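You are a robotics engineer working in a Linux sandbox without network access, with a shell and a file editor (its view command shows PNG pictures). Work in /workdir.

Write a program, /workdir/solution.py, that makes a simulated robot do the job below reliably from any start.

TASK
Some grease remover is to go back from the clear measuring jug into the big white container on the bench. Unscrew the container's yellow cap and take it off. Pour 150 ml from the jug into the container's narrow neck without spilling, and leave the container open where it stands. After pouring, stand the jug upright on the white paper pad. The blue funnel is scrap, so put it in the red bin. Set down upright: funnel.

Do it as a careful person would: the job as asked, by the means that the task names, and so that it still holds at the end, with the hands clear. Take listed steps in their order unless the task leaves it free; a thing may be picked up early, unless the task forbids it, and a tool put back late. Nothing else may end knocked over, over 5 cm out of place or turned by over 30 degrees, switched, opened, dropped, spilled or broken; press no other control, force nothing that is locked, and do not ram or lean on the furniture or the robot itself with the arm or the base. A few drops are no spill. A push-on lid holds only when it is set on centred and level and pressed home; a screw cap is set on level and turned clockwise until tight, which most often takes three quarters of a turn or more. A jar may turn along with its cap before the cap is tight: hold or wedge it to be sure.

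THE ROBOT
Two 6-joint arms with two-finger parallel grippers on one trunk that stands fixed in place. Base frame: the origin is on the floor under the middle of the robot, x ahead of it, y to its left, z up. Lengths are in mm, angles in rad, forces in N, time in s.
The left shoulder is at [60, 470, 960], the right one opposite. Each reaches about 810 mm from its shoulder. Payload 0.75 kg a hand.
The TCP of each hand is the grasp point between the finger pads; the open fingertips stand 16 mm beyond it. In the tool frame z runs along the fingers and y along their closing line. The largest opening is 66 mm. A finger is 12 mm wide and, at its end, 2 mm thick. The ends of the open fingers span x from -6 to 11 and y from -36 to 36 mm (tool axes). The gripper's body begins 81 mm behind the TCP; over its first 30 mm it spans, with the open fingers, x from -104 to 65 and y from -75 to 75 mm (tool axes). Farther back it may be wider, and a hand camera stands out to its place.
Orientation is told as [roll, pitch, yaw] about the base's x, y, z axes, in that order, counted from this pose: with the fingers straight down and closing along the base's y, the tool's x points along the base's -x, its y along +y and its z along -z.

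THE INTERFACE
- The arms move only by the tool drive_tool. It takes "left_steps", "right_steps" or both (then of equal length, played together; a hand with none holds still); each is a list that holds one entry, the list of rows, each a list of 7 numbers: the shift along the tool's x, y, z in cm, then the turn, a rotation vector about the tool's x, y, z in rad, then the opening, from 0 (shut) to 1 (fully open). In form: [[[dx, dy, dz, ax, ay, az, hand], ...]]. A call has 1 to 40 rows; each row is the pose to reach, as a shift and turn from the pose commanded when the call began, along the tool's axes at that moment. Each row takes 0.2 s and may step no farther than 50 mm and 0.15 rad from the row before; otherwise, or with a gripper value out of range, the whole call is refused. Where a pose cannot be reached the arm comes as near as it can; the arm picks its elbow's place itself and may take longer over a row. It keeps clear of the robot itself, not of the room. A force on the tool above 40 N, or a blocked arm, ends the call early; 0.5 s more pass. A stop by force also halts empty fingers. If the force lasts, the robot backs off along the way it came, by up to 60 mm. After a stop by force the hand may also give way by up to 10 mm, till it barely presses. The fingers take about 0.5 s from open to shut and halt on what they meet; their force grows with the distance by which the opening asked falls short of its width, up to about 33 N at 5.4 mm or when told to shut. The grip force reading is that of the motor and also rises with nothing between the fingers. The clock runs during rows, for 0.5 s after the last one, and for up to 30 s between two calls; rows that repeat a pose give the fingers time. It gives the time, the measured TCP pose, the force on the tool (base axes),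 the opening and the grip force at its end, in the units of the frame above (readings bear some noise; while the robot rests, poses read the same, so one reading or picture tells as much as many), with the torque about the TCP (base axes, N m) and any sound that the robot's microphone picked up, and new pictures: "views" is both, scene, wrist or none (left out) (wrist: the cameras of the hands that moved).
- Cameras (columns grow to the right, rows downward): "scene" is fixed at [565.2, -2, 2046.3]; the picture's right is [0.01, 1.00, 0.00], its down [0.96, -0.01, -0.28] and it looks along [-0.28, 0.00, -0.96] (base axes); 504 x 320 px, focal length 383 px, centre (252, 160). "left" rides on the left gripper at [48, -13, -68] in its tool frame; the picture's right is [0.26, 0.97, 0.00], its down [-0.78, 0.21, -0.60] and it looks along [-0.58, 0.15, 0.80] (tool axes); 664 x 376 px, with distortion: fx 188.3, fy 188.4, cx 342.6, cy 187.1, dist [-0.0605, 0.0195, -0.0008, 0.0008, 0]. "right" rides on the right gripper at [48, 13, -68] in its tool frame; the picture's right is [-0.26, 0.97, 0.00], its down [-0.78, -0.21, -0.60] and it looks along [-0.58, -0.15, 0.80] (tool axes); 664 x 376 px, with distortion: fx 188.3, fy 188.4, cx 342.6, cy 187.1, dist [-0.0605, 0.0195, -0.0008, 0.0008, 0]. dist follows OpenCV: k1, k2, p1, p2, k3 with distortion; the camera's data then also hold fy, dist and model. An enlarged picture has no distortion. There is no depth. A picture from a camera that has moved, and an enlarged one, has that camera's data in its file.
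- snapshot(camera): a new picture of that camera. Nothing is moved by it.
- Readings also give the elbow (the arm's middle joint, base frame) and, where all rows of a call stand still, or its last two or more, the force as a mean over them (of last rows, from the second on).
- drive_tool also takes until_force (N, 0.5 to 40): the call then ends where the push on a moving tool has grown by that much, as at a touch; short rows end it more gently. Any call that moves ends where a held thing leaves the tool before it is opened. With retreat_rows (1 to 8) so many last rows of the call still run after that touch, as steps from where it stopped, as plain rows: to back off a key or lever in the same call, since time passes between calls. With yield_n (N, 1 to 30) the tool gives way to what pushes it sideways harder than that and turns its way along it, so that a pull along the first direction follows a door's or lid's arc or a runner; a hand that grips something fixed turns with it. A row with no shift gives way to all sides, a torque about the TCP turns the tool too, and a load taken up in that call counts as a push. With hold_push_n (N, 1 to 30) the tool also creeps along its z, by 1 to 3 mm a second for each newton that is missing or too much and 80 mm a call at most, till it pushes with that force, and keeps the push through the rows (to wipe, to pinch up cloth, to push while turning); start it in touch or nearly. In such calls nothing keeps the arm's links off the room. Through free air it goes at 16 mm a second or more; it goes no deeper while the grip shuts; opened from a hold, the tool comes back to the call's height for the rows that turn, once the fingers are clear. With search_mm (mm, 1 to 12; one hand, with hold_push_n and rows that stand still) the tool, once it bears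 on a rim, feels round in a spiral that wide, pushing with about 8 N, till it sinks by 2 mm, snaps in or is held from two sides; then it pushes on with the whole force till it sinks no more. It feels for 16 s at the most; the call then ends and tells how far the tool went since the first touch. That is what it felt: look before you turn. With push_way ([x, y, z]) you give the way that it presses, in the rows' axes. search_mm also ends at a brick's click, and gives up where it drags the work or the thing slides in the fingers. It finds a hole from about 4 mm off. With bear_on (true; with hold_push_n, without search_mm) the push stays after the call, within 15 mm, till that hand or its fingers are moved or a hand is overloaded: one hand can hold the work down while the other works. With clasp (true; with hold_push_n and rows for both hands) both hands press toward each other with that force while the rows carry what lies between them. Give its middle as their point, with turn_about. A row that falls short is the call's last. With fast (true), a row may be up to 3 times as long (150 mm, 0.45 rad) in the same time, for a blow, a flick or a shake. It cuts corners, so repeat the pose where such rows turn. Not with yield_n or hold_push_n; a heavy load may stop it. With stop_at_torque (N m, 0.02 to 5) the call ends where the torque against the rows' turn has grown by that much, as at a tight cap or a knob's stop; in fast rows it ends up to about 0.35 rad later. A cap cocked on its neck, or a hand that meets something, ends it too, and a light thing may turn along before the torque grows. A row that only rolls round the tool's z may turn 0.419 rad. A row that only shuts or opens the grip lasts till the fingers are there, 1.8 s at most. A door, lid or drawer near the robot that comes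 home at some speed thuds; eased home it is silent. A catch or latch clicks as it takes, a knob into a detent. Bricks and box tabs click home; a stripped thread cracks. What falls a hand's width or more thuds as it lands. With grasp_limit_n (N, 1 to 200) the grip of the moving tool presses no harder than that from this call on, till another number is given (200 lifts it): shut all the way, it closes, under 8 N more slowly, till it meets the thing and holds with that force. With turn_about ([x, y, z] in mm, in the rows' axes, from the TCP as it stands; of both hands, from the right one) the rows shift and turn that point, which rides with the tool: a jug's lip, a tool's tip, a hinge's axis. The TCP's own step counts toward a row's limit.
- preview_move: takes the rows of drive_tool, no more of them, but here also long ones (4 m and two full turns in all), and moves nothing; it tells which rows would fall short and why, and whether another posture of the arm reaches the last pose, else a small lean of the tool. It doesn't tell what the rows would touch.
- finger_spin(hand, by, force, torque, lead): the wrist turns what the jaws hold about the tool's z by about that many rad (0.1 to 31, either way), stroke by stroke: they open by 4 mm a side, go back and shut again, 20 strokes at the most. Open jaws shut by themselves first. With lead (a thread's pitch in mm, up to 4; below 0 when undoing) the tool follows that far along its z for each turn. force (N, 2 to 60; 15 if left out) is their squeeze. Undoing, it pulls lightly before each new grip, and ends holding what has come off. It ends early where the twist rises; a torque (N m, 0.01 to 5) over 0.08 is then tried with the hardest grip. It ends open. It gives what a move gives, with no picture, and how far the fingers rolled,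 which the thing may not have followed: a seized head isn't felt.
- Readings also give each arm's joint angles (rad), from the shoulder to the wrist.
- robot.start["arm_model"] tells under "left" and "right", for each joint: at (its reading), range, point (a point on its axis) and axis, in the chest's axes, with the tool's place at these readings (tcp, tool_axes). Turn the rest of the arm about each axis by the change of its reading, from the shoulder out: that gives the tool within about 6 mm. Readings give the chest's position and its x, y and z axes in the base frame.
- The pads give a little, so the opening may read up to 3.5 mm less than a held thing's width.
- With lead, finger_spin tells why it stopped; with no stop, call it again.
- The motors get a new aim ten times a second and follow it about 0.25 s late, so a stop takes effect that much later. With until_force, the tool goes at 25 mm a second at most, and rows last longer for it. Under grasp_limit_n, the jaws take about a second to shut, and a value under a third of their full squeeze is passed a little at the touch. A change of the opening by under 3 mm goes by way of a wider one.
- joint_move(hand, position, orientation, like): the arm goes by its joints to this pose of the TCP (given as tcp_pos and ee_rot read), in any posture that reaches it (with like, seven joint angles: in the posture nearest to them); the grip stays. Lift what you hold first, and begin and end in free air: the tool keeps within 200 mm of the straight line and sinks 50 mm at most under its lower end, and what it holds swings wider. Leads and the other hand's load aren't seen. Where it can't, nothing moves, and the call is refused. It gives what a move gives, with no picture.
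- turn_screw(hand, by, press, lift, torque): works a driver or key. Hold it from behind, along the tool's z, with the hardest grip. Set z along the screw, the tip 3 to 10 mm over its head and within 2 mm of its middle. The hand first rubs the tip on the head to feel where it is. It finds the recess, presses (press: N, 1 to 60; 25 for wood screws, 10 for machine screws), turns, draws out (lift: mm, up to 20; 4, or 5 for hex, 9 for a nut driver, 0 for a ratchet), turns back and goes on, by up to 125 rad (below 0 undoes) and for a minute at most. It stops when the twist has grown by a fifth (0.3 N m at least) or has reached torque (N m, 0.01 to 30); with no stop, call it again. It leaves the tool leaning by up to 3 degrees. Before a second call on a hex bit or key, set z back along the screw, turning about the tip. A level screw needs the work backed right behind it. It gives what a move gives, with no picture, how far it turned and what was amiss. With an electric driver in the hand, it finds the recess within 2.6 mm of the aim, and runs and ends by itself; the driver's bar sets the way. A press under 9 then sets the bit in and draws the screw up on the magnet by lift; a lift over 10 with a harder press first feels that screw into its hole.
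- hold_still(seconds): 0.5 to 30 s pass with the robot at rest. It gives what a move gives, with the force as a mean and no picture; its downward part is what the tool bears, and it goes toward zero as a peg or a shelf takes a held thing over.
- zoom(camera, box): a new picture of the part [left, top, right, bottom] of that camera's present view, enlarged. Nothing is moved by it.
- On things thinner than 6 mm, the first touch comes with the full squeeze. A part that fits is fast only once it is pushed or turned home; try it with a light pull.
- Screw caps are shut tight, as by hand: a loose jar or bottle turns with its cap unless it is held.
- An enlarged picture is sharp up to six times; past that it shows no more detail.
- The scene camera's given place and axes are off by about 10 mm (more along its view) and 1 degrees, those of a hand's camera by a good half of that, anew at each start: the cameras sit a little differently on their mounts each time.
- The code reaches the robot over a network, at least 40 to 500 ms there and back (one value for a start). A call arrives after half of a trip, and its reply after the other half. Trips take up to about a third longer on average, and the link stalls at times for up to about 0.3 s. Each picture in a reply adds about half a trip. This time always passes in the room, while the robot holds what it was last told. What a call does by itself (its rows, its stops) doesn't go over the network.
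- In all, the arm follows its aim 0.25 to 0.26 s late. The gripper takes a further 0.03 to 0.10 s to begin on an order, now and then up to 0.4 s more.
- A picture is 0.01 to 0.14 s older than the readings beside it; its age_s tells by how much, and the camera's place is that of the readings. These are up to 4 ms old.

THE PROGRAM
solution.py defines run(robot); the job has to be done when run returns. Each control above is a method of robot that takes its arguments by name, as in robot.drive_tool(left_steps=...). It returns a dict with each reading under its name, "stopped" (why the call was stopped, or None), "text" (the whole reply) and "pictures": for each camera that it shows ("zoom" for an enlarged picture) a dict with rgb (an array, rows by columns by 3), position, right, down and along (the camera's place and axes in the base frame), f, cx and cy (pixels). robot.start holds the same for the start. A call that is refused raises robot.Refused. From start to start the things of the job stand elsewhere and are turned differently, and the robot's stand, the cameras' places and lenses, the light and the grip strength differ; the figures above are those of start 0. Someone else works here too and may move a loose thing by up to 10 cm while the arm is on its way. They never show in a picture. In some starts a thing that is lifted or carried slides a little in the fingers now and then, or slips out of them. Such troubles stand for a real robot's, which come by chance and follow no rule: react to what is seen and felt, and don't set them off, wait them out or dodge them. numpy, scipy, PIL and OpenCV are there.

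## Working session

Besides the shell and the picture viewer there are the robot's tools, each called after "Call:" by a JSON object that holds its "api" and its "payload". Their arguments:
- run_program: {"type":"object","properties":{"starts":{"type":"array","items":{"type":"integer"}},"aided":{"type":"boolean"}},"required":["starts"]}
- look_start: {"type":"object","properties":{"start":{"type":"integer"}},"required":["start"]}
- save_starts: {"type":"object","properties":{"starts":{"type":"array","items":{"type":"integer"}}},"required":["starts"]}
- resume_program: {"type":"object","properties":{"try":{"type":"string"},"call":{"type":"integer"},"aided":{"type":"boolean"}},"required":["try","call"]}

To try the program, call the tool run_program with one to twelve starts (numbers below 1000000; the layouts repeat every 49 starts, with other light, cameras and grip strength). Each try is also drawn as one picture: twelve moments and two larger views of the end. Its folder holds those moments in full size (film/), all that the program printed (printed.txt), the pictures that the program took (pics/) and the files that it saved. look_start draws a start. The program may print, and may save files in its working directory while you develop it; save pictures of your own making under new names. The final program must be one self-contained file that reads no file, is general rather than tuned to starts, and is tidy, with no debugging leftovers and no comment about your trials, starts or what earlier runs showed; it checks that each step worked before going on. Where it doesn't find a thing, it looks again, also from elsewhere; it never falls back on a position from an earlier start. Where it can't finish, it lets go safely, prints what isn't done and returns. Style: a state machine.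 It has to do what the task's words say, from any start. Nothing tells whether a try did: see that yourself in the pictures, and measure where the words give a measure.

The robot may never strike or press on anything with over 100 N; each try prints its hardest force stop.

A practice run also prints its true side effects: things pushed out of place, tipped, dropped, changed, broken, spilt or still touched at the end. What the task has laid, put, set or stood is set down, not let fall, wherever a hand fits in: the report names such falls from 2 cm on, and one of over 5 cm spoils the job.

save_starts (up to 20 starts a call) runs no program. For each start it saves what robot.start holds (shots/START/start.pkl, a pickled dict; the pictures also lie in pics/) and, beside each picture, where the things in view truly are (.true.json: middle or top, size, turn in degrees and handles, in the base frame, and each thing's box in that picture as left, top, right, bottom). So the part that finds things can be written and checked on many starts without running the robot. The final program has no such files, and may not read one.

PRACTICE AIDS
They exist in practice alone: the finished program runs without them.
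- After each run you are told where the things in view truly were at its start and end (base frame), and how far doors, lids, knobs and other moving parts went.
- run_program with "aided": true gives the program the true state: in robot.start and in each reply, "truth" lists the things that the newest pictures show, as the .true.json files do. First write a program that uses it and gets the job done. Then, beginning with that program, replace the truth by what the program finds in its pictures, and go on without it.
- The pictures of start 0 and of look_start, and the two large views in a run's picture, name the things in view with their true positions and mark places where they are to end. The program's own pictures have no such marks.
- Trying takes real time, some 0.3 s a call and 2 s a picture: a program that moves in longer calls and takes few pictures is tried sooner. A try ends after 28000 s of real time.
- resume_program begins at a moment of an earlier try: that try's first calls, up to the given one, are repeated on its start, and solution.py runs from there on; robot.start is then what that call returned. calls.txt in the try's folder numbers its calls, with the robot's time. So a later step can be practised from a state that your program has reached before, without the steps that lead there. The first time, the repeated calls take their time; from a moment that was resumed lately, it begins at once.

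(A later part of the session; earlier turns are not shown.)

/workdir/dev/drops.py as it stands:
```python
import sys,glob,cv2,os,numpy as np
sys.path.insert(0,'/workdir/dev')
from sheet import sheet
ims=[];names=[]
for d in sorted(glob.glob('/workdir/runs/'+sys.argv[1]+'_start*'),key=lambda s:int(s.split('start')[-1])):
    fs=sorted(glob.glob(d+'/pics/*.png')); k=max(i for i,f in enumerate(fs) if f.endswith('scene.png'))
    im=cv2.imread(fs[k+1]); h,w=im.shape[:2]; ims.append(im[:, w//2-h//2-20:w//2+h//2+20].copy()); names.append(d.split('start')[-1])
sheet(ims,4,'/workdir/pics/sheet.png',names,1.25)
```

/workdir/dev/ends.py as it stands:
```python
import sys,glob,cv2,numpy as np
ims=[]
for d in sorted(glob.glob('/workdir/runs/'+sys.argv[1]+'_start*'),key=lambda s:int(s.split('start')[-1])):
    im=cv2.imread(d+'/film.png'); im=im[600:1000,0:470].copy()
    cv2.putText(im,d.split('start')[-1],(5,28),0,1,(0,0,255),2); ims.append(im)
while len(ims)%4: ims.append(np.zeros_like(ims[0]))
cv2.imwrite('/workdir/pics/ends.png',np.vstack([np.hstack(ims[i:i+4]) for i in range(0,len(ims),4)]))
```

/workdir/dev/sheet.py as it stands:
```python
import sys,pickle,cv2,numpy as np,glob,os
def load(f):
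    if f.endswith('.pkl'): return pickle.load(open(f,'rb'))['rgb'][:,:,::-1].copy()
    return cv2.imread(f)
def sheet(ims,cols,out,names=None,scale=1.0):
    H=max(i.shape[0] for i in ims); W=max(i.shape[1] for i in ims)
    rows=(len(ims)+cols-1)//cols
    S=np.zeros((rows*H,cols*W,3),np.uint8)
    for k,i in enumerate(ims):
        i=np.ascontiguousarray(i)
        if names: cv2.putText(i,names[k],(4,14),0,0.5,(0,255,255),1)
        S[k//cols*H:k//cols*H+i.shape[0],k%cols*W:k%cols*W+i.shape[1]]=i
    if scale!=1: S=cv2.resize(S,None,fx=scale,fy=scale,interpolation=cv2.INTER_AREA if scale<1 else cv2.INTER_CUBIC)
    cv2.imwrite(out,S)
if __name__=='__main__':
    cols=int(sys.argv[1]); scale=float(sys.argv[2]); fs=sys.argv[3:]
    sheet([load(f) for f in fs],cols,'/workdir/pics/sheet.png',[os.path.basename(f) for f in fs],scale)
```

```bash
cd /workdir; cat src/d_things.py | cut -c1-140; python3 - <<'E'
import ast,re,collections
s=open('/workdir/solution.py').read(); t=ast.parse(s)
names=set()
for n in ast.walk(t):
    if isinstance(n,(ast.FunctionDef,ast.ClassDef)): names.add(n.name)
for n in t.body:
    if isinstance(n,ast.Assign):
        for x in ast.walk(n.targets[0]):
            if isinstance(x,ast.Name): names.add(x.id)
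print('used once:',[n for n in names if len(re.findall(r'\b'+n+r'\b',s))<2])
E
```

```text
# ---------------------------------------------------------------- the shapes of the things

def rounded(half_x, half_y, r, z, front=np.inf):
    """A rectangle with round corners, cut off at x = front."""
    a = (np.arange(4)[:, None] + np.linspace(0, 1, 6)) * math.pi / 2
    signs = np.array([[1, 1], [-1, 1], [-1, -1], [1, -1]])[:, None]
    xy = (np.stack([np.cos(a), np.sin(a)], -1) * r + signs * [half_x - r, half_y - r]).reshape(-1, 2)
    return np.column_stack([np.minimum(xy[:, 0], front), xy[:, 1], np.full(24, float(z))])


def ball(centre, r):
    return np.vstack([ring(math.cos(a), math.sin(a), 12) for a in (-0.9, -0.45, 0, 0.45, 0.9)] + [UP, -UP]) * r + centre


def octagon(y, across):
    """A part of an arm's base on the robot's stand."""
    return carry(pose([60, y, 839], rotz(math.pi / 8)), ring(across / 2 / math.cos(math.pi / 8), 0, 8))


class Shape:
    """Convex parts and lines in a thing's own frame, whose origin lies at its foot, on its axis.

    Each part is (name, feature, points, form, weight). The forms are "solid" (an outline that other solid
    parts may hide), "clear" (an outline that nothing hides), "loop" and "line".
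    """

    def __init__(self, *parts):
        self.parts = parts
        self.points = np.vstack([part[2] for part in parts])
        self.first = np.cumsum([0] + [len(part[2]) for part in parts])
        self.weights = {part[0]: part[4] for part in parts}
        self.afloat = np.concatenate([np.full(len(part[2]), part[0] == "level") for part in parts])[:, None] * UP * RISE_PER_ML

    def curves(self, uv, reach):
        lines = [hull(uv[k:k + len(points)], k) if form in ("solid", "clear") else strand(len(points), k, form == "loop")
                 for (_, _, points, form, _), k in zip(self.parts, self.first)]
        solids = [s for s, part in zip(lines, self.parts) if part[3] == "solid"]
        return [(name, kind, s, *(uv[o[:, 0]] for o in solids if o is not s and form == "solid"))
                for s, (name, kind, _, form, _) in zip(lines, self.parts)]


CAP = np.vstack([ring(23.6, 0), ring(23.6, 20), ring(22.2, 22)])
CANISTER = (
    ("belly", "edge", np.vstack([rounded(92, 64, 34, 20), rounded(92, 64, 34, 127)]), "solid", 0.5),
    ("chest", "edge", np.vstack([rounded(92, 64, 34, 127, 25.5), rounded(92, 64, 34, 216, 25.5),
                                 rounded(81, 53, 30, 230, 25.5), rounded(58, 30, 20, 244, 25.5)]), "solid", 0.5),
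    ("step", "faint", np.array([[25.5, -62, 221], [26.5, -40, 242], [33.5, -20, 245],
                                [33.5, 20, 245], [26.5, 40, 242], [25.5, 62, 221]]), "line", 0.5),
    ("bar", "faint", np.vstack([ball([77, 0, 140], 12), ball([77, 0, 222], 12)]), "clear", 0.3),
    ("bow", "faint", np.vstack([ball([45, 0, 232], 11.5), ball([71, 0, 230], 11.5)]), "clear", 0.5))
HANDLE = (("bow", "faint", box((58, 90), (-10.3, 10.3), (140,)), "clear", 0.7),
          ("bar", "faint", box((89.5, 98.5), (-10.3, 10.3), (37, 133)), "clear", 0.7))
BIN_FOOT, BIN_TOP = box((-69.5, 69.5), (-113, 111), (0,)), box((-72.5, 72.5), (-113, 113), (122.5,))
BIN = np.vstack([BIN_FOOT, BIN_TOP])
SHAPES = {
    "container": Shape(("cap", "yellow", CAP + UP * CAP_SEAT, "clear", 1), *CANISTER),
    "open container": Shape(("mouth", "dark", ring(20.8, MOUTH_HEIGHT), "clear", 1), *CANISTER),
    "container's end": Shape(("cap", "yellow", CAP + UP * CAP_SEAT, "clear", 1), *CANISTER[:2], (*CANISTER[3][:4], 1)),
    "container's top": Shape(("mouth", "faint", ring(21, MOUTH_HEIGHT), "loop", 1),
                             ("neck", "white", np.vstack([ring(21, MOUTH_HEIGHT), ring(21.5, 252)]), "solid", 1),
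                             ("shoulder", "white", np.vstack([rounded(92, 63, 34, 127, 25.5), rounded(92, 63, 34, 217, 25.5),
                                                              rounded(82, 53, 30, 226, 25.5), ring(21.5, 247)]), "solid", 1)),
    "cap": Shape(("cap", "yellow", CAP, "clear", 1)),
    "jug": Shape(("level", "edge", ring(50.3, JUG_FLOOR), "loop", 1), ("rim", "glint", jug_rim(), "loop", 1.5),
                 ("wall", "faint", np.vstack([ring(50, 1), ring(58.6, 144)]), "clear", 0.5), *HANDLE),
    "pad": Shape(("sheet", "white", box((-74, 74), (-52.5, 52.5), (PAD_TOP,)), "clear", 1)),
    "funnel": Shape(("cone", "blue", np.vstack([ring(57.5, 0), ring(57.5, 4.2), ring(8.3, 67, 12)]), "solid", 1),
                    ("tab", "blue", np.vstack([ring(11.4, 1, 16) + [66.5, 0, 0], box((50,), (-11.4, 11.4), (1,))]), "solid", 0.5),
                    ("spout", "edge", np.vstack([ring(8.3, 67, 12), ring(4.5, 123, 12)]), "clear", 0.3)),
    "bin": Shape(("tray", "red", np.vstack([BIN_FOOT, box((-71.3, 71.3), (-114, 112), (74,))]), "solid", 1),
                 ("back", "red", BIN[BIN[:, 1] > 0], "solid", 0.7), ("near side", "red", BIN[BIN[:, 0] < 0], "solid", 0.5),
                 ("far side", "red", BIN[BIN[:, 0] > 0], "solid", 0.5), ("rim", "faint", BIN_TOP[[0, 1, 3, 2]], "line", 0.6)),
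}
STAND = Shape(("plate", "dark", box((-240, 178), (-602, 602), (775, 830)), "clear", 1),
              ("mast", "white", ring(43.5, 838) + [-205, 0, 0], "clear", 0.3),
              ("left foot", "white", octagon(470, 201)[[0, 7, 6, 5, 4]], "line", 0.3),
              ("left post", "dark", octagon(470, 121)[[0, 7, 6, 5]], "line", 0.3),
              ("right foot", "white", octagon(-470, 201)[[3, 2, 1, 0, 7]], "line", 0.3),
              ("right post", "dark", octagon(-470, 121)[[2, 1, 0, 7]], "line", 0.3))
NECK = np.vstack([ring(21, 0), ring(21.3, -8)])
FINGER = np.array([[2.5, 30.9, 11.2], [2.5, 32.9, 11.2], [11.4, 30.9, 11.4], [11.2, 32.9, 11.3],
                   [-8.6, 33.8, -20], [-7, 44.2, -20], [18.2, 33, -20], [18, 46.6, -21]])


def fingers(width):
    """The ends of both fingers in the tool's frame."""
    one = FINGER - [0, 33 - width / 2, 0]
    return np.array([one, one * [1, -1, 1]])


def finger_model(T):
    def curves(uv, reach):
        outlines = {k: hull(uv[k:k + 8], k) for k in (0, 8)}
        return [(k, "dark", outline[(outline < k + 4).any(1)]) for k, outline in outlines.items()]
    return lambda x: carry(T @ moved(np.eye(4), x, LENS["left"]), np.vstack(fingers(66))), curves, {0: 1, 8: 1}


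def shape_model(name, T, pivot):
    shape = SHAPES[name]
    return lambda x: carry(moved(T, x, pivot), shape.points + shape.afloat * x[6]), shape.curves, shape.weights


def neck_model(T):
    def curves(uv, reach):
        side = hull(uv)
        return [("mouth", "edge", strand(48, 0, True)), ("sides", "edge", side[(side < 48).sum(1) == 1])]
    return lambda x: carry(moved(T, x, np.zeros(3)), NECK), curves, {"mouth": 1, "sides": 0.5}


def jug_model(J, eye, up=None):
    """The jug seen from the side; x[6] is what it holds.

    Without up it stands on the level and is seen from higher up, where the liquid's far edge and the handle show well.
    """
    handle = Shape(*HANDLE)
    low = len(JUG)
    marks = 192 + 6 * np.arange(7)[:, None]
    near = ring(1, 0, 64) @ unit(carry(inverse(J), eye) * [1, 1, 0]) > 0.17
    weights = {"liquid": 1, "level": 1, "rim": 1, "marks": 1, "ends": 0.3, "wall": 1, "far": 0.3}
    if up is None:
        weights.update(handle.weights, liquid=2.5, level=0.3, far=0)

    def points(x):
        K = moved(J, x, JUG_MIDDLE)
        return carry(K, np.vstack([JUG, liquid(x[6], UP if up is None else up @ K[:3, :3]), handle.points]))

    def curves(uv, reach):
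        surface = strand(64, low + 64, True)
        body, wall = hull(uv[low:low + 128], low), hull(uv[96:192], 96)
        found = [(10, "rim", "glint", strand(96, 0, True)), (10, "marks", "tick", (marks[:, None] + strand(4)).reshape(-1, 2)),
                 (6, "ends", "tick end", marks + [4, 5]), (4, "wall", "edge", wall[(wall < 144).any(1)])]
        if up is None:
            found += [(99, "liquid", "liquid", body), (4, "level", "glint", surface[near])]
            found += [(6, name, kind, s + low + 128) for name, kind, s in handle.curves(uv[low + 128:], reach)]
        else:
            found += [(99, "liquid", "liquid", body[(body < low + 64).any(1)]), (4, "far", "edge", surface[~near]),
                      (99, "level", "liquid", surface[near & np.roll(near, -1)])]
        return [curve for widest, *curve in found if reach <= widest]
    return points, curves, weights


class Look(NamedTuple):
    """How a thing shows from above: a patch of one colour at some height, and where on the bench to seek it."""
    colour: str
    height: float
    inner: float
    outer: float
    frame: float
    area: tuple
    yaws: np.ndarray
    good: float


ALL_ROUND = np.radians(np.arange(0, 360, 12))
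LOOKS = {
    "container": Look("yellow", 282, 20, 28, 130, (160, 560, -220, 280), ALL_ROUND, 0.45),
    "open container": Look("dark", MOUTH_HEIGHT, 15, 26, 130, (160, 560, -220, 280), ALL_ROUND, 0.45),
    "cap": Look("yellow", 20, 20, 28, 70, (160, 700, -560, 560), np.zeros(1), 0.5),
    "jug": Look("brown", 30, 48, 62, 135, (170, 760, -620, 60), ALL_ROUND, 0.46),
    "pad": Look("white", PAD_TOP, 45, 88, 120, (250, 760, -620, 0), ALL_ROUND[:15], 0.66),
    "funnel": Look("blue", 15, 50, 70, 100, (170, 690, -200, 540), ALL_ROUND, 0.42),
    "bin": Look("red", 60, 80, 140, 170, (300, 740, -200, 240), np.radians([-12, 0, 12]), 0.36),
}


def disc(radius, size):
    return (np.hypot(*np.mgrid[-size:size + 1, -size:size + 1]) <= radius).astype(np.float32)


def spots(view, name, count):
    """The likeliest places of a thing: patches of its colour and size that stand out from what is round them."""
    look = LOOKS[name]
    x, y = np.meshgrid(np.arange(40.0, 880, 4), np.arange(-760.0, 700, 4), indexing="ij")
    grid = np.stack([x, y, np.full(x.shape, BENCH + look.height)], -1)
    uv = view.project(grid)
    flat = sample(view.map(look.colour), uv)
    size = int(look.outer / 4) + 3
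    middle, rest = disc(look.inner / 4, size), disc(size, size) - disc(look.outer / 4, size)
    sector = np.floor(np.arctan2(*np.mgrid[-size:size + 1, -size:size + 1]) * 4 / math.pi) % 8

    def by_sectors(image, band):
        return np.sort([cv2.filter2D(image, -1, band * (sector == k) / band[sector == k].sum()) for k in range(8)], axis=0)

    around = by_sectors(flat, rest)[-2] if look.colour in ("white", "dark") else cv2.filter2D(flat, -1, rest / rest.sum())
    score = cv2.filter2D(flat, -1, middle / middle.sum()) - around
    if name == "container":
        score += cv2.filter2D(sample(view.map("white"), uv), -1, rest / rest.sum())
    if name == "jug":  # a liquid that mirrors the light is pale, but still has a sharp round edge and is plain around
        edges = np.minimum(np.hypot(*np.gradient(sample(view.map("liquid"), uv))), 0.12)
        score += 12 * (by_sectors(edges, disc(14, size) - disc(11, size))[1] - by_sectors(edges, rest)[3])
    x0, x1, y0, y1 = look.area
    score[~((x > x0) & (x < x1) & (y > y0) & (y < y1) & view.inside(uv))] = -np.inf
    found = []
    while len(found) < count and np.isfinite(score.max()):
        found.append(grid.reshape(-1, 3)[score.argmax()])
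        score[np.linalg.norm(grid - found[-1], axis=-1) < 70] = -np.inf
    return [pose(p - UP * look.height) for p in found]


def locate(view, name, guess, yaws, covers, ml):
    """Fits a thing near the guessed pose, at the same height and tilt; a jug holds about ml. Gives the score and the pose."""
    shape, look = SHAPES[name], LOOKS[name]
    base, anchor = guess[:3, 3], carry(guess, UP * look.height)
    ray = unit(anchor - view.p)

    def points(x):
        return (shape.points + shape.afloat * x[4]) @ (rotz(x[3]) @ guess[:3, :3]).T + base + [x[0], x[1], 0] + ray * x[2]

    def attempt(near, yaw, reaches):
        x0, spread = [*near[:2], 0, yaw, ml], [15, 15, 8, 0.15, 30 * shape.afloat.any()]
        return fit(view, (points, shape.curves, shape.weights), x0, spread, reaches, covers=covers)

    scatter = RANDOM.normal(0, look.inner / 3, (30 + 50 * shape.afloat.any(), 2))
    first = max((attempt(x, yaws[k % len(yaws)], (16, 10, 5, 3)) for k, x in enumerate(scatter)), key=lambda a: a[0])[1]
    score, x = max((attempt(first, yaw, (10, 6, 4, 3, 2)) for yaw in (*yaws, first[3])), key=lambda a: a[0])
    sight = anchor + [x[0], x[1], 0] + ray * x[2] - view.p
    return score, pose(base + view.p + sight * (anchor[2] - view.p[2]) / sight[2] - anchor, rotz(x[3]) @ guess[:3, :3])
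used once: []
```

Call:
{"api": "run_program", "payload": {"starts": [492,496,498,503,505,507,510,512,514,517,521,527]}}

```text
start 492: the program ran to its end; ended at 449 s after 231 calls; force stops 0; side effects: none; picture: runs/050_start492/film.png
truly, at the start (base frame, mm): grease remover container middle [309.0, 50.0, 941.0], turned 90.0 degrees; measuring jug middle [309.0, -240.0, 872.0], turned -90.0 degrees; inspection pad middle [522.0, -287.0, 804.0], turned -95.0 degrees; funnel middle [337.0, 340.0, 862.0], turned 154.0 degrees; reject bin top [464.0, 10.0, 804.0], turned 0.0 degrees; steel ring middle [607.0, 490.0, 893.0], turned -20.0 degrees; air valve middle [592.0, -450.0, 860.0], turned to 0.0 degrees (shut 0.0, open 90.0); lid middle [309.0, 50.0, 1075.0], turned 90.0 degrees
truly, at the end (base frame, mm): grease remover container middle [312.0, 49.0, 941.0], turned 89.0 degrees; measuring jug middle [529.0, -303.0, 881.0], turned -82.0 degrees; inspection pad middle [522.0, -287.0, 804.0], turned -95.0 degrees; funnel middle [460.0, 37.0, 866.0], turned 123.0 degrees; lid middle [372.0, -399.0, 811.0], turned 13.0 degrees
truly, parts that move: air valve turns from 0 (shut) to 90 (open) degrees: 0 at the start, 0 to 0 on the way, 0 at the end; height gauge lever turns from 0 (shut) to 60 (open) degrees: -0 at the start, -0 to -0 on the way, -0 at the end; gauge platen slides from 0 (shut) to 55 (open) mm: -0 at the start, -0 to -0 on the way, -0 at the end; height gauge zero button slides from 0 (shut) to 4 (open) mm: -0 at the start, -0 to -0 on the way, -0 at the end; tool drawer slides from 0 (shut) to 360 (open) mm: 0 at the start, 0 to 0 on the way, 0 at the end; emergency stop button slides from 0 (shut) to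 8 (open) mm: 0 at the start, 0 to 0 on the way, 0 at the end; belt speed dial turns from 0 (shut) to 120 (open) degrees: 60 at the start, 60 to 60 on the way, 60 at the end; reset button slides from 0 (shut) to 4 (open) mm: -0 at the start, -0 to -0 on the way, -0 at the end
Poured 152 ml

start 496: the program ran to its end; ended at 400 s after 256 calls; force stops 0; side effects: none; picture: runs/050_start496/film.png
truly, at the start (base frame, mm): grease remover container middle [283.0, -56.0, 941.0], turned -92.0 degrees; measuring jug middle [305.0, -243.0, 872.0], turned 7.0 degrees; inspection pad middle [410.0, -480.0, 804.0], turned 126.0 degrees; funnel middle [331.0, 193.0, 862.0], turned -50.0 degrees; reject bin top [467.0, -40.0, 804.0], turned 0.0 degrees; steel ring middle [607.0, 440.0, 893.0], turned -20.0 degrees; air valve middle [592.0, -500.0, 860.0], turned to 0.0 degrees (shut 0.0, open 90.0); lid middle [283.0, -56.0, 1075.0], turned -92.0 degrees
truly, at the end (base frame, mm): grease remover container middle [287.0, -56.0, 941.0], turned -91.0 degrees; measuring jug middle [404.0, -486.0, 881.0], turned -73.0 degrees; inspection pad middle [410.0, -480.0, 804.0], turned 126.0 degrees; funnel middle [463.0, -32.0, 866.0], turned -116.0 degrees
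truly, parts that move: air valve turns from 0 (shut) to 90 (open) degrees: 0 at the start, 0 to 0 on the way, 0 at the end; height gauge lever turns from 0 (shut) to 60 (open) degrees: -0 at the start, -0 to -0 on the way, -0 at the end; tool drawer slides from 0 (shut) to 360 (open) mm: 0 at the start, 0 to 0 on the way, 0 at the end; gauge platen slides from 0 (shut) to 55 (open) mm: -0 at the start, -0 to -0 on the way, -0 at the end; reset button slides from 0 (shut) to 4 (open) mm: -0 at the start, -0 to -0 on the way, -0 at the end; height gauge zero button slides from 0 (shut) to 4 (open) mm: -0 at the start, -0 to -0 on the way, -0 at the end; emergency stop button slides from 0 (shut) to 8 (open) mm: 0 at the start, 0 to 0 on the way, 0 at the end; belt speed dial turns from 0 (shut) to 120 (open) degrees: 60 at the start, 60 to 60 on the way, 60 at the end
Poured 149 ml

start 498: the program ran to its end; ended at 533 s after 267 calls; force stops 0; side effects: none; picture: runs/050_start498/film.png
truly, at the start (base frame, mm): grease remover container middle [299.0, 50.0, 941.0], turned 90.0 degrees; measuring jug middle [314.0, -286.0, 872.0], turned -90.0 degrees; inspection pad middle [475.0, -434.0, 804.0], turned 97.0 degrees; funnel middle [544.0, 214.0, 862.0], turned -13.0 degrees; reject bin top [454.0, 10.0, 804.0], turned 0.0 degrees; steel ring middle [607.0, 490.0, 893.0], turned -20.0 degrees; air valve middle [592.0, -450.0, 860.0], turned to 0.0 degrees (shut 0.0, open 90.0); lid middle [299.0, 50.0, 1075.0], turned 90.0 degrees
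truly, at the end (base frame, mm): grease remover container middle [301.0, 48.0, 941.0], turned 92.0 degrees; measuring jug middle [476.0, -448.0, 881.0], turned -87.0 degrees; inspection pad middle [475.0, -434.0, 804.0], turned 97.0 degrees; funnel middle [462.0, 24.0, 866.0], turned -59.0 degrees; reject bin top [454.0, 10.0, 804.0], turned 0.0 degrees
truly, parts that move: air valve turns from 0 (shut) to 90 (open) degrees: 0 at the start, 0 to 0 on the way, 0 at the end; height gauge lever turns from 0 (shut) to 60 (open) degrees: -0 at the start, -0 to -0 on the way, -0 at the end; gauge platen slides from 0 (shut) to 55 (open) mm: -0 at the start, -0 to -0 on the way, -0 at the end; tool drawer slides from 0 (shut) to 360 (open) mm: 0 at the start, 0 to 0 on the way, 0 at the end; height gauge zero button slides from 0 (shut) to 4 (open) mm: -0 at the start, -0 to -0 on the way, -0 at the end; belt speed dial turns from 0 (shut) to 120 (open) degrees: 60 at the start, 60 to 60 on the way, 60 at the end; mastering button slides from 0 (shut) to 4 (open) mm: -0 at the start, -0 to -0 on the way, -0 at the end; emergency stop button slides from 0 (shut) to 8 (open) mm: 0 at the start, 0 to 0 on the way, 0 at the end
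Poured 156 ml

start 503: the program ran to its end; ended at 415 s after 263 calls; force stops 0; side effects: none; picture: runs/050_start503/film.png
truly, at the start (base frame, mm): grease remover container middle [280.0, -12.0, 941.0], turned 94.0 degrees; measuring jug middle [282.0, -299.0, 872.0], turned -100.0 degrees; inspection pad middle [465.0, -376.0, 804.0], turned 24.0 degrees; funnel middle [306.0, 295.0, 862.0], turned 71.0 degrees; reject bin top [475.0, 10.0, 804.0], turned 0.0 degrees; steel ring middle [607.0, 490.0, 893.0], turned -20.0 degrees; air valve middle [592.0, -450.0, 860.0], turned to 0.0 degrees (shut 0.0, open 90.0)
truly, at the end (base frame, mm): grease remover container middle [280.0, -14.0, 941.0], turned 94.0 degrees; measuring jug middle [470.0, -391.0, 881.0], turned -81.0 degrees; inspection pad middle [465.0, -376.0, 804.0], turned 24.0 degrees; funnel middle [473.0, 17.0, 866.0], turned -111.0 degrees
truly, parts that move: air valve turns from 0 (shut) to 90 (open) degrees: 0 at the start, 0 to 0 on the way, 0 at the end; height gauge lever turns from 0 (shut) to 60 (open) degrees: -0 at the start, -0 to -0 on the way, -0 at the end; gauge platen slides from 0 (shut) to 55 (open) mm: -0 at the start, -0 to -0 on the way, -0 at the end; tool drawer slides from 0 (shut) to 360 (open) mm: 0 at the start, 0 to 0 on the way, 0 at the end; reset button slides from 0 (shut) to 4 (open) mm: -0 at the start, -0 to -0 on the way, -0 at the end; belt speed dial turns from 0 (shut) to 120 (open) degrees: 60 at the start, 60 to 60 on the way, 60 at the end; mastering button slides from 0 (shut) to 4 (open) mm: -0 at the start, -0 to -0 on the way, -0 at the end; emergency stop button slides from 0 (shut) to 8 (open) mm: 0 at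 the start, 0 to 0 on the way, 0 at the end
Poured 147 ml

start 505: the program ran to its end; ended at 447 s after 285 calls; force stops 0; side effects: none; picture: runs/050_start505/film.png
truly, at the start (base frame, mm): grease remover container middle [397.0, 6.0, 941.0], turned -87.0 degrees; measuring jug middle [382.0, -248.0, 872.0], turned 98.0 degrees; inspection pad middle [594.0, -275.0, 804.0], turned 2.0 degrees; funnel middle [495.0, 328.0, 862.0], turned -99.0 degrees; reject bin top [562.0, 10.0, 804.0], turned 0.0 degrees
truly, at the end (base frame, mm): grease remover container middle [393.0, 8.0, 941.0], turned -84.0 degrees; measuring jug middle [600.0, -294.0, 881.0], turned -82.0 degrees; inspection pad middle [594.0, -275.0, 804.0], turned 2.0 degrees; funnel middle [557.0, 35.0, 866.0], turned -116.0 degrees; reject bin top [562.0, 10.0, 804.0], turned 0.0 degrees
truly, parts that move: air valve turns from 0 (shut) to 90 (open) degrees: 0 at the start, 0 to 0 on the way, 0 at the end; emergency stop button slides from 0 (shut) to 8 (open) mm: 0 at the start, 0 to 0 on the way, 0 at the end; belt speed dial turns from 0 (shut) to 120 (open) degrees: 60 at the start, 60 to 60 on the way, 60 at the end; height gauge lever turns from 0 (shut) to 60 (open) degrees: -0 at the start, -0 to -0 on the way, -0 at the end; reset button slides from 0 (shut) to 4 (open) mm: -0 at the start, -0 to -0 on the way, -0 at the end; return chain switch turns from 0 (shut) to 60 (open) degrees: 0 at the start, 0 to 0 on the way, 0 at the end; main switch turns from 0 (shut) to 90 (open) degrees: 90 at the start, 90 to 90 on the way, 90 at the end; tool drawer slides from 0 (shut) to 360 (open) mm: 0 at the start, 0 to 0 on the way, 0 at the end
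Poured 159 ml

start 507: the program ran to its end; ended at 429 s after 247 calls; force stops 0; side effects: none; picture: runs/050_start507/film.png
truly, at the start (base frame, mm): grease remover container middle [354.0, 50.0, 941.0], turned 90.0 degrees; measuring jug middle [354.0, -215.0, 872.0], turned -90.0 degrees; inspection pad middle [482.0, -442.0, 804.0], turned 159.0 degrees; funnel middle [352.0, 228.0, 862.0], turned -91.0 degrees; reject bin top [509.0, 10.0, 804.0], turned 0.0 degrees; lid middle [354.0, 50.0, 1075.0], turned 90.0 degrees; steel ring middle [657.0, 490.0, 893.0], turned -20.0 degrees
truly, at the end (base frame, mm): grease remover container middle [357.0, 49.0, 941.0], turned 90.0 degrees; measuring jug middle [478.0, -454.0, 881.0], turned -100.0 degrees; inspection pad middle [482.0, -442.0, 804.0], turned 159.0 degrees; funnel middle [505.0, 36.0, 866.0], turned -78.0 degrees; reject bin top [509.0, 10.0, 804.0], turned 0.0 degrees
truly, parts that move: height gauge lever turns from 0 (shut) to 60 (open) degrees: -0 at the start, -0 to -0 on the way, -0 at the end; gauge platen slides from 0 (shut) to 55 (open) mm: -0 at the start, -0 to -0 on the way, -0 at the end; tool drawer slides from 0 (shut) to 360 (open) mm: 0 at the start, 0 to 0 on the way, 0 at the end; air valve turns from 0 (shut) to 90 (open) degrees: 0 at the start, 0 to 0 on the way, 0 at the end; belt speed dial turns from 0 (shut) to 120 (open) degrees: 60 at the start, 60 to 60 on the way, 60 at the end; reset button slides from 0 (shut) to 4 (open) mm: -0 at the start, -0 to -0 on the way, -0 at the end; emergency stop button slides from 0 (shut) to 8 (open) mm: 0 at the start, 0 to 0 on the way, 0 at the end; main switch turns from 0 (shut) to 90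 (open) degrees: 90 at the start, 90 to 90 on the way, 90 at the end
Poured 149 ml

start 510: the program ran to its end; ended at 458 s after 268 calls; force stops 0; side effects: none; picture: runs/050_start510/film.png
truly, at the start (base frame, mm): grease remover container middle [291.0, 50.0, 941.0], turned 90.0 degrees; measuring jug middle [291.0, -215.0, 872.0], turned -90.0 degrees; inspection pad middle [463.0, -371.0, 804.0], turned 114.0 degrees; funnel middle [285.0, 291.0, 862.0], turned -174.0 degrees; reject bin top [446.0, 10.0, 804.0], turned 0.0 degrees; steel ring middle [607.0, 490.0, 893.0], turned -20.0 degrees; air valve middle [592.0, -450.0, 860.0], turned to 0.0 degrees (shut 0.0, open 90.0); lid middle [291.0, 50.0, 1075.0], turned 90.0 degrees
truly, at the end (base frame, mm): grease remover container middle [296.0, 49.0, 941.0], turned 92.0 degrees; measuring jug middle [464.0, -377.0, 881.0], turned -59.0 degrees; inspection pad middle [463.0, -371.0, 804.0], turned 114.0 degrees; funnel middle [448.0, 17.0, 866.0], turned -102.0 degrees; lid middle [300.0, -391.0, 811.0], turned 69.0 degrees
truly, parts that move: air valve turns from 0 (shut) to 90 (open) degrees: 0 at the start, 0 to 0 on the way, 0 at the end; height gauge lever turns from 0 (shut) to 60 (open) degrees: -0 at the start, -0 to -0 on the way, -0 at the end; gauge platen slides from 0 (shut) to 55 (open) mm: -0 at the start, -0 to -0 on the way, -0 at the end; height gauge zero button slides from 0 (shut) to 4 (open) mm: -0 at the start, -0 to -0 on the way, -0 at the end; tool drawer slides from 0 (shut) to 360 (open) mm: 0 at the start, 0 to 0 on the way, 0 at the end; gauge start button slides from 0 (shut) to 4 (open) mm: -0 at the start, -0 to -0 on the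 way, -0 at the end; mastering button slides from 0 (shut) to 4 (open) mm: -0 at the start, -0 to -0 on the way, -0 at the end; reset button slides from 0 (shut) to 4 (open) mm: -0 at the start, -0 to -0 on the way, -0 at the end
Poured 153 ml

start 512: the program ran to its end; ended at 560 s after 293 calls; force stops 0; side effects: none; picture: runs/050_start512/film.png
truly, at the start (base frame, mm): grease remover container middle [329.0, 50.0, 941.0], turned 90.0 degrees; measuring jug middle [394.0, -229.0, 872.0], turned 85.0 degrees; inspection pad middle [449.0, -445.0, 804.0], turned -167.0 degrees; funnel middle [395.0, 341.0, 862.0], turned 36.0 degrees; reject bin top [484.0, 10.0, 804.0], turned 0.0 degrees; lid middle [329.0, 50.0, 1075.0], turned 90.0 degrees; steel ring middle [657.0, 490.0, 893.0], turned -20.0 degrees
truly, at the end (base frame, mm): grease remover container middle [333.0, 49.0, 941.0], turned 92.0 degrees; measuring jug middle [449.0, -461.0, 881.0], turned -88.0 degrees; inspection pad middle [449.0, -445.0, 804.0], turned -167.0 degrees; funnel middle [493.0, 56.0, 866.0], turned 40.0 degrees; reject bin top [484.0, 10.0, 804.0], turned 0.0 degrees; lid middle [349.0, -348.0, 811.0], turned 31.0 degrees
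truly, parts that move: height gauge lever turns from 0 (shut) to 60 (open) degrees: -0 at the start, -0 to -0 on the way, -0 at the end; gauge platen slides from 0 (shut) to 55 (open) mm: -0 at the start, -0 to -0 on the way, -0 at the end; height gauge zero button slides from 0 (shut) to 4 (open) mm: -0 at the start, -0 to -0 on the way, -0 at the end; tool drawer slides from 0 (shut) to 360 (open) mm: 0 at the start, 0 to 0 on the way, 0 at the end; air valve turns from 0 (shut) to 90 (open) degrees: 0 at the start, 0 to 0 on the way, 0 at the end; reset button slides from 0 (shut) to 4 (open) mm: -0 at the start, -0 to -0 on the way, -0 at the end; belt speed dial turns from 0 (shut) to 120 (open) degrees: 60 at the start, 60 to 60 on the way, 60 at the end; emergency stop button slides from 0 (shut) to 8 (open) mm: 0 at the start, 0 to 0 on the way, 0 at the end
Setback: the container is not where it was
Setback: the container is not where it was
Poured 148 ml

start 514: the program ran to its end; ended at 424 s after 230 calls; force stops 0; side effects: none; picture: runs/050_start514/film.png
truly, at the start (base frame, mm): grease remover container middle [295.0, 51.0, 941.0], turned -82.0 degrees; measuring jug middle [284.0, -170.0, 872.0], turned -90.0 degrees; inspection pad middle [418.0, -263.0, 804.0], turned 90.0 degrees; funnel middle [397.0, 290.0, 862.0], turned -28.0 degrees; reject bin top [471.0, 10.0, 804.0], turned 0.0 degrees; steel ring middle [607.0, 490.0, 893.0], turned -20.0 degrees; air valve middle [592.0, -450.0, 860.0], turned to 0.0 degrees (shut 0.0, open 90.0); lid middle [295.0, 51.0, 1075.0], turned -82.0 degrees
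truly, at the end (base frame, mm): grease remover container middle [293.0, 51.0, 941.0], turned -79.0 degrees; measuring jug middle [421.0, -273.0, 881.0], turned -69.0 degrees; inspection pad middle [418.0, -263.0, 804.0], turned 90.0 degrees; funnel middle [485.0, 23.0, 866.0], turned -50.0 degrees; lid middle [303.0, 405.0, 811.0], turned -161.0 degrees
truly, parts that move: air valve turns from 0 (shut) to 90 (open) degrees: 0 at the start, 0 to 0 on the way, 0 at the end; height gauge lever turns from 0 (shut) to 60 (open) degrees: -0 at the start, -0 to -0 on the way, -0 at the end; tool drawer slides from 0 (shut) to 360 (open) mm: 0 at the start, 0 to 0 on the way, 0 at the end; gauge platen slides from 0 (shut) to 55 (open) mm: -0 at the start, -0 to -0 on the way, -0 at the end; height gauge zero button slides from 0 (shut) to 4 (open) mm: -0 at the start, -0 to -0 on the way, -0 at the end; mastering button slides from 0 (shut) to 4 (open) mm: -0 at the start, -0 to -0 on the way, -0 at the end; reset button slides from 0 (shut) to 4 (open) mm: -0 at the start, -0 to -0 on the way, -0 at the end; emergency stop button slides from 0 (shut) to 8 (open) mm: 0 at the start, 0 to 0 on the way, 0 at the end
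Poured 154 ml

start 517: the program ran to its end; ended at 526 s after 248 calls; force stops 0; side effects: none; picture: runs/050_start517/film.png
truly, at the start (base frame, mm): grease remover container middle [284.0, 0.0, 941.0], turned 90.0 degrees; measuring jug middle [291.0, -298.0, 872.0], turned -85.0 degrees; inspection pad middle [462.0, -469.0, 804.0], turned -69.0 degrees; funnel middle [365.0, 198.0, 862.0], turned -30.0 degrees; reject bin top [439.0, -40.0, 804.0], turned 0.0 degrees; steel ring middle [607.0, 440.0, 893.0], turned -20.0 degrees; air valve middle [592.0, -500.0, 860.0], turned to 0.0 degrees (shut 0.0, open 90.0)
truly, at the end (base frame, mm): grease remover container middle [285.0, -2.0, 941.0], turned 92.0 degrees; measuring jug middle [463.0, -484.0, 881.0], turned -91.0 degrees; inspection pad middle [462.0, -469.0, 804.0], turned -69.0 degrees; funnel middle [444.0, -17.0, 866.0], turned -61.0 degrees; reject bin top [439.0, -40.0, 804.0], turned 0.0 degrees
truly, parts that move: air valve turns from 0 (shut) to 90 (open) degrees: 0 at the start, 0 to 0 on the way, 0 at the end; height gauge lever turns from 0 (shut) to 60 (open) degrees: -0 at the start, -0 to -0 on the way, -0 at the end; gauge platen slides from 0 (shut) to 55 (open) mm: -0 at the start, -0 to -0 on the way, -0 at the end; tool drawer slides from 0 (shut) to 360 (open) mm: 0 at the start, 0 to 0 on the way, 0 at the end; reset button slides from 0 (shut) to 4 (open) mm: -0 at the start, -0 to -0 on the way, -0 at the end; belt speed dial turns from 0 (shut) to 120 (open) degrees: 60 at the start, 60 to 60 on the way, 60 at the end; emergency stop button slides from 0 (shut) to 8 (open) mm: 0 at the start, 0 to 0 on the way, 0 at the end; mastering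 button slides from 0 (shut) to 4 (open) mm: -0 at the start, -0 to -0 on the way, -0 at the end
Poured 150 ml

start 521: the program ran to its end; ended at 487 s after 297 calls; force stops 0; side effects: none; picture: runs/050_start521/film.png
truly, at the start (base frame, mm): grease remover container middle [306.0, 50.0, 941.0], turned 90.0 degrees; measuring jug middle [317.0, -225.0, 872.0], turned -170.0 degrees; inspection pad middle [450.0, -401.0, 804.0], turned -103.0 degrees; funnel middle [373.0, 352.0, 862.0], turned -142.0 degrees; reject bin top [461.0, 10.0, 804.0], turned 0.0 degrees; steel ring middle [607.0, 490.0, 893.0], turned -20.0 degrees; air valve middle [592.0, -450.0, 860.0], turned to 0.0 degrees (shut 0.0, open 90.0); lid middle [306.0, 50.0, 1075.0], turned 90.0 degrees
truly, at the end (base frame, mm): grease remover container middle [307.0, 48.0, 941.0], turned 91.0 degrees; measuring jug middle [449.0, -418.0, 881.0], turned -78.0 degrees; inspection pad middle [450.0, -401.0, 804.0], turned -103.0 degrees; funnel middle [474.0, 52.0, 866.0], turned 45.0 degrees; reject bin top [461.0, 10.0, 804.0], turned 0.0 degrees; lid middle [319.0, -369.0, 811.0], turned 67.0 degrees
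truly, parts that move: air valve turns from 0 (shut) to 90 (open) degrees: 0 at the start, 0 to 0 on the way, 0 at the end; height gauge lever turns from 0 (shut) to 60 (open) degrees: -0 at the start, -0 to -0 on the way, -0 at the end; tool drawer slides from 0 (shut) to 360 (open) mm: 0 at the start, 0 to 0 on the way, 0 at the end; gauge platen slides from 0 (shut) to 55 (open) mm: -0 at the start, -0 to -0 on the way, -0 at the end; height gauge zero button slides from 0 (shut) to 4 (open) mm: -0 at the start, -0 to -0 on the way, -0 at the end; emergency stop button slides from 0 (shut) to 8 (open) mm: 0 at the start, 0 to 0 on the way, 0 at the end; belt speed dial turns from 0 (shut) to 120 (open) degrees: 60 at the start, 60 to 60 on the way, 60 at the end; return chain switch turns from 0 (shut) to 60 (open) degrees: 0 at the start, 0 to 0 on the way, 0 at the end
Setback: the funnel does not come to rest over the bin
Poured 150 ml

start 527: the program ran to its end; ended at 505 s after 276 calls; force stops 0; side effects: none; picture: runs/050_start527/film.png
truly, at the start (base frame, mm): grease remover container middle [400.0, 32.0, 941.0], turned 90.0 degrees; measuring jug middle [376.0, -297.0, 872.0], turned 157.0 degrees; inspection pad middle [606.0, -252.0, 804.0], turned -79.0 degrees; funnel middle [554.0, 261.0, 862.0], turned 7.0 degrees; reject bin top [555.0, -8.0, 804.0], turned 0.0 degrees; steel ring middle [657.0, 440.0, 893.0], turned -20.0 degrees
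truly, at the end (base frame, mm): grease remover container middle [402.0, 29.0, 941.0], turned 89.0 degrees; measuring jug middle [607.0, -267.0, 881.0], turned -92.0 degrees; inspection pad middle [606.0, -252.0, 804.0], turned -79.0 degrees; funnel middle [561.0, 20.0, 866.0], turned -80.0 degrees; reject bin top [555.0, -8.0, 804.0], turned 0.0 degrees
truly, parts that move: height gauge lever turns from 0 (shut) to 60 (open) degrees: -0 at the start, -0 to -0 on the way, -0 at the end; gauge platen slides from 0 (shut) to 55 (open) mm: -0 at the start, -0 to -0 on the way, -0 at the end; height gauge zero button slides from 0 (shut) to 4 (open) mm: -0 at the start, -0 to -0 on the way, -0 at the end; tool drawer slides from 0 (shut) to 360 (open) mm: 0 at the start, 0 to 0 on the way, 0 at the end; air valve turns from 0 (shut) to 90 (open) degrees: 0 at the start, 0 to 0 on the way, 0 at the end; emergency stop button slides from 0 (shut) to 8 (open) mm: 0 at the start, 0 to 0 on the way, 0 at the end; belt speed dial turns from 0 (shut) to 120 (open) degrees: 60 at the start, 60 to 60 on the way, 60 at the end; reset button slides from 0 (shut) to 4 (open) mm: -0 at the start, -0 to -0 on the way, -0 at the end
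Poured 150 ml
```

```bash
cd /workdir; cmp solution.py dev/final_v3.py && echo unchanged; python3 dev/ends.py 050; python3 dev/drops.py 050; for d in runs/049_* runs/050_*; do echo -n "$d: "; tr '\n' ';' < $d/printed.txt; echo; done
```

```text
unchanged
runs/049_start103: Poured 156 ml;
runs/049_start131: Setback: the jug does not show in the hand;Poured 157 ml;
runs/049_start133: Poured 154 ml;
runs/049_start136: Poured 149 ml;
runs/049_start152: Poured 154 ml;
runs/049_start158: Poured 147 ml;
runs/049_start166: Poured 152 ml;
runs/049_start177: Setback: the funnel is not where it was;Poured 142 ml;
runs/049_start181: Poured 147 ml;
runs/049_start222: Poured 153 ml;
runs/049_start286: Poured 153 ml;
runs/049_start98: Poured 154 ml;
runs/050_start492: Poured 152 ml;
runs/050_start496: Poured 149 ml;
runs/050_start498: Poured 156 ml;
runs/050_start503: Poured 147 ml;
runs/050_start505: Poured 159 ml;
runs/050_start507: Poured 149 ml;
runs/050_start510: Poured 153 ml;
runs/050_start512: Setback: the container is not where it was;Setback: the container is not where it was;Poured 148 ml;
runs/050_start514: Poured 154 ml;
runs/050_start517: Poured 150 ml;
runs/050_start521: Setback: the funnel does not come to rest over the bin;Poured 150 ml;
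runs/050_start527: Poured 150 ml;
```

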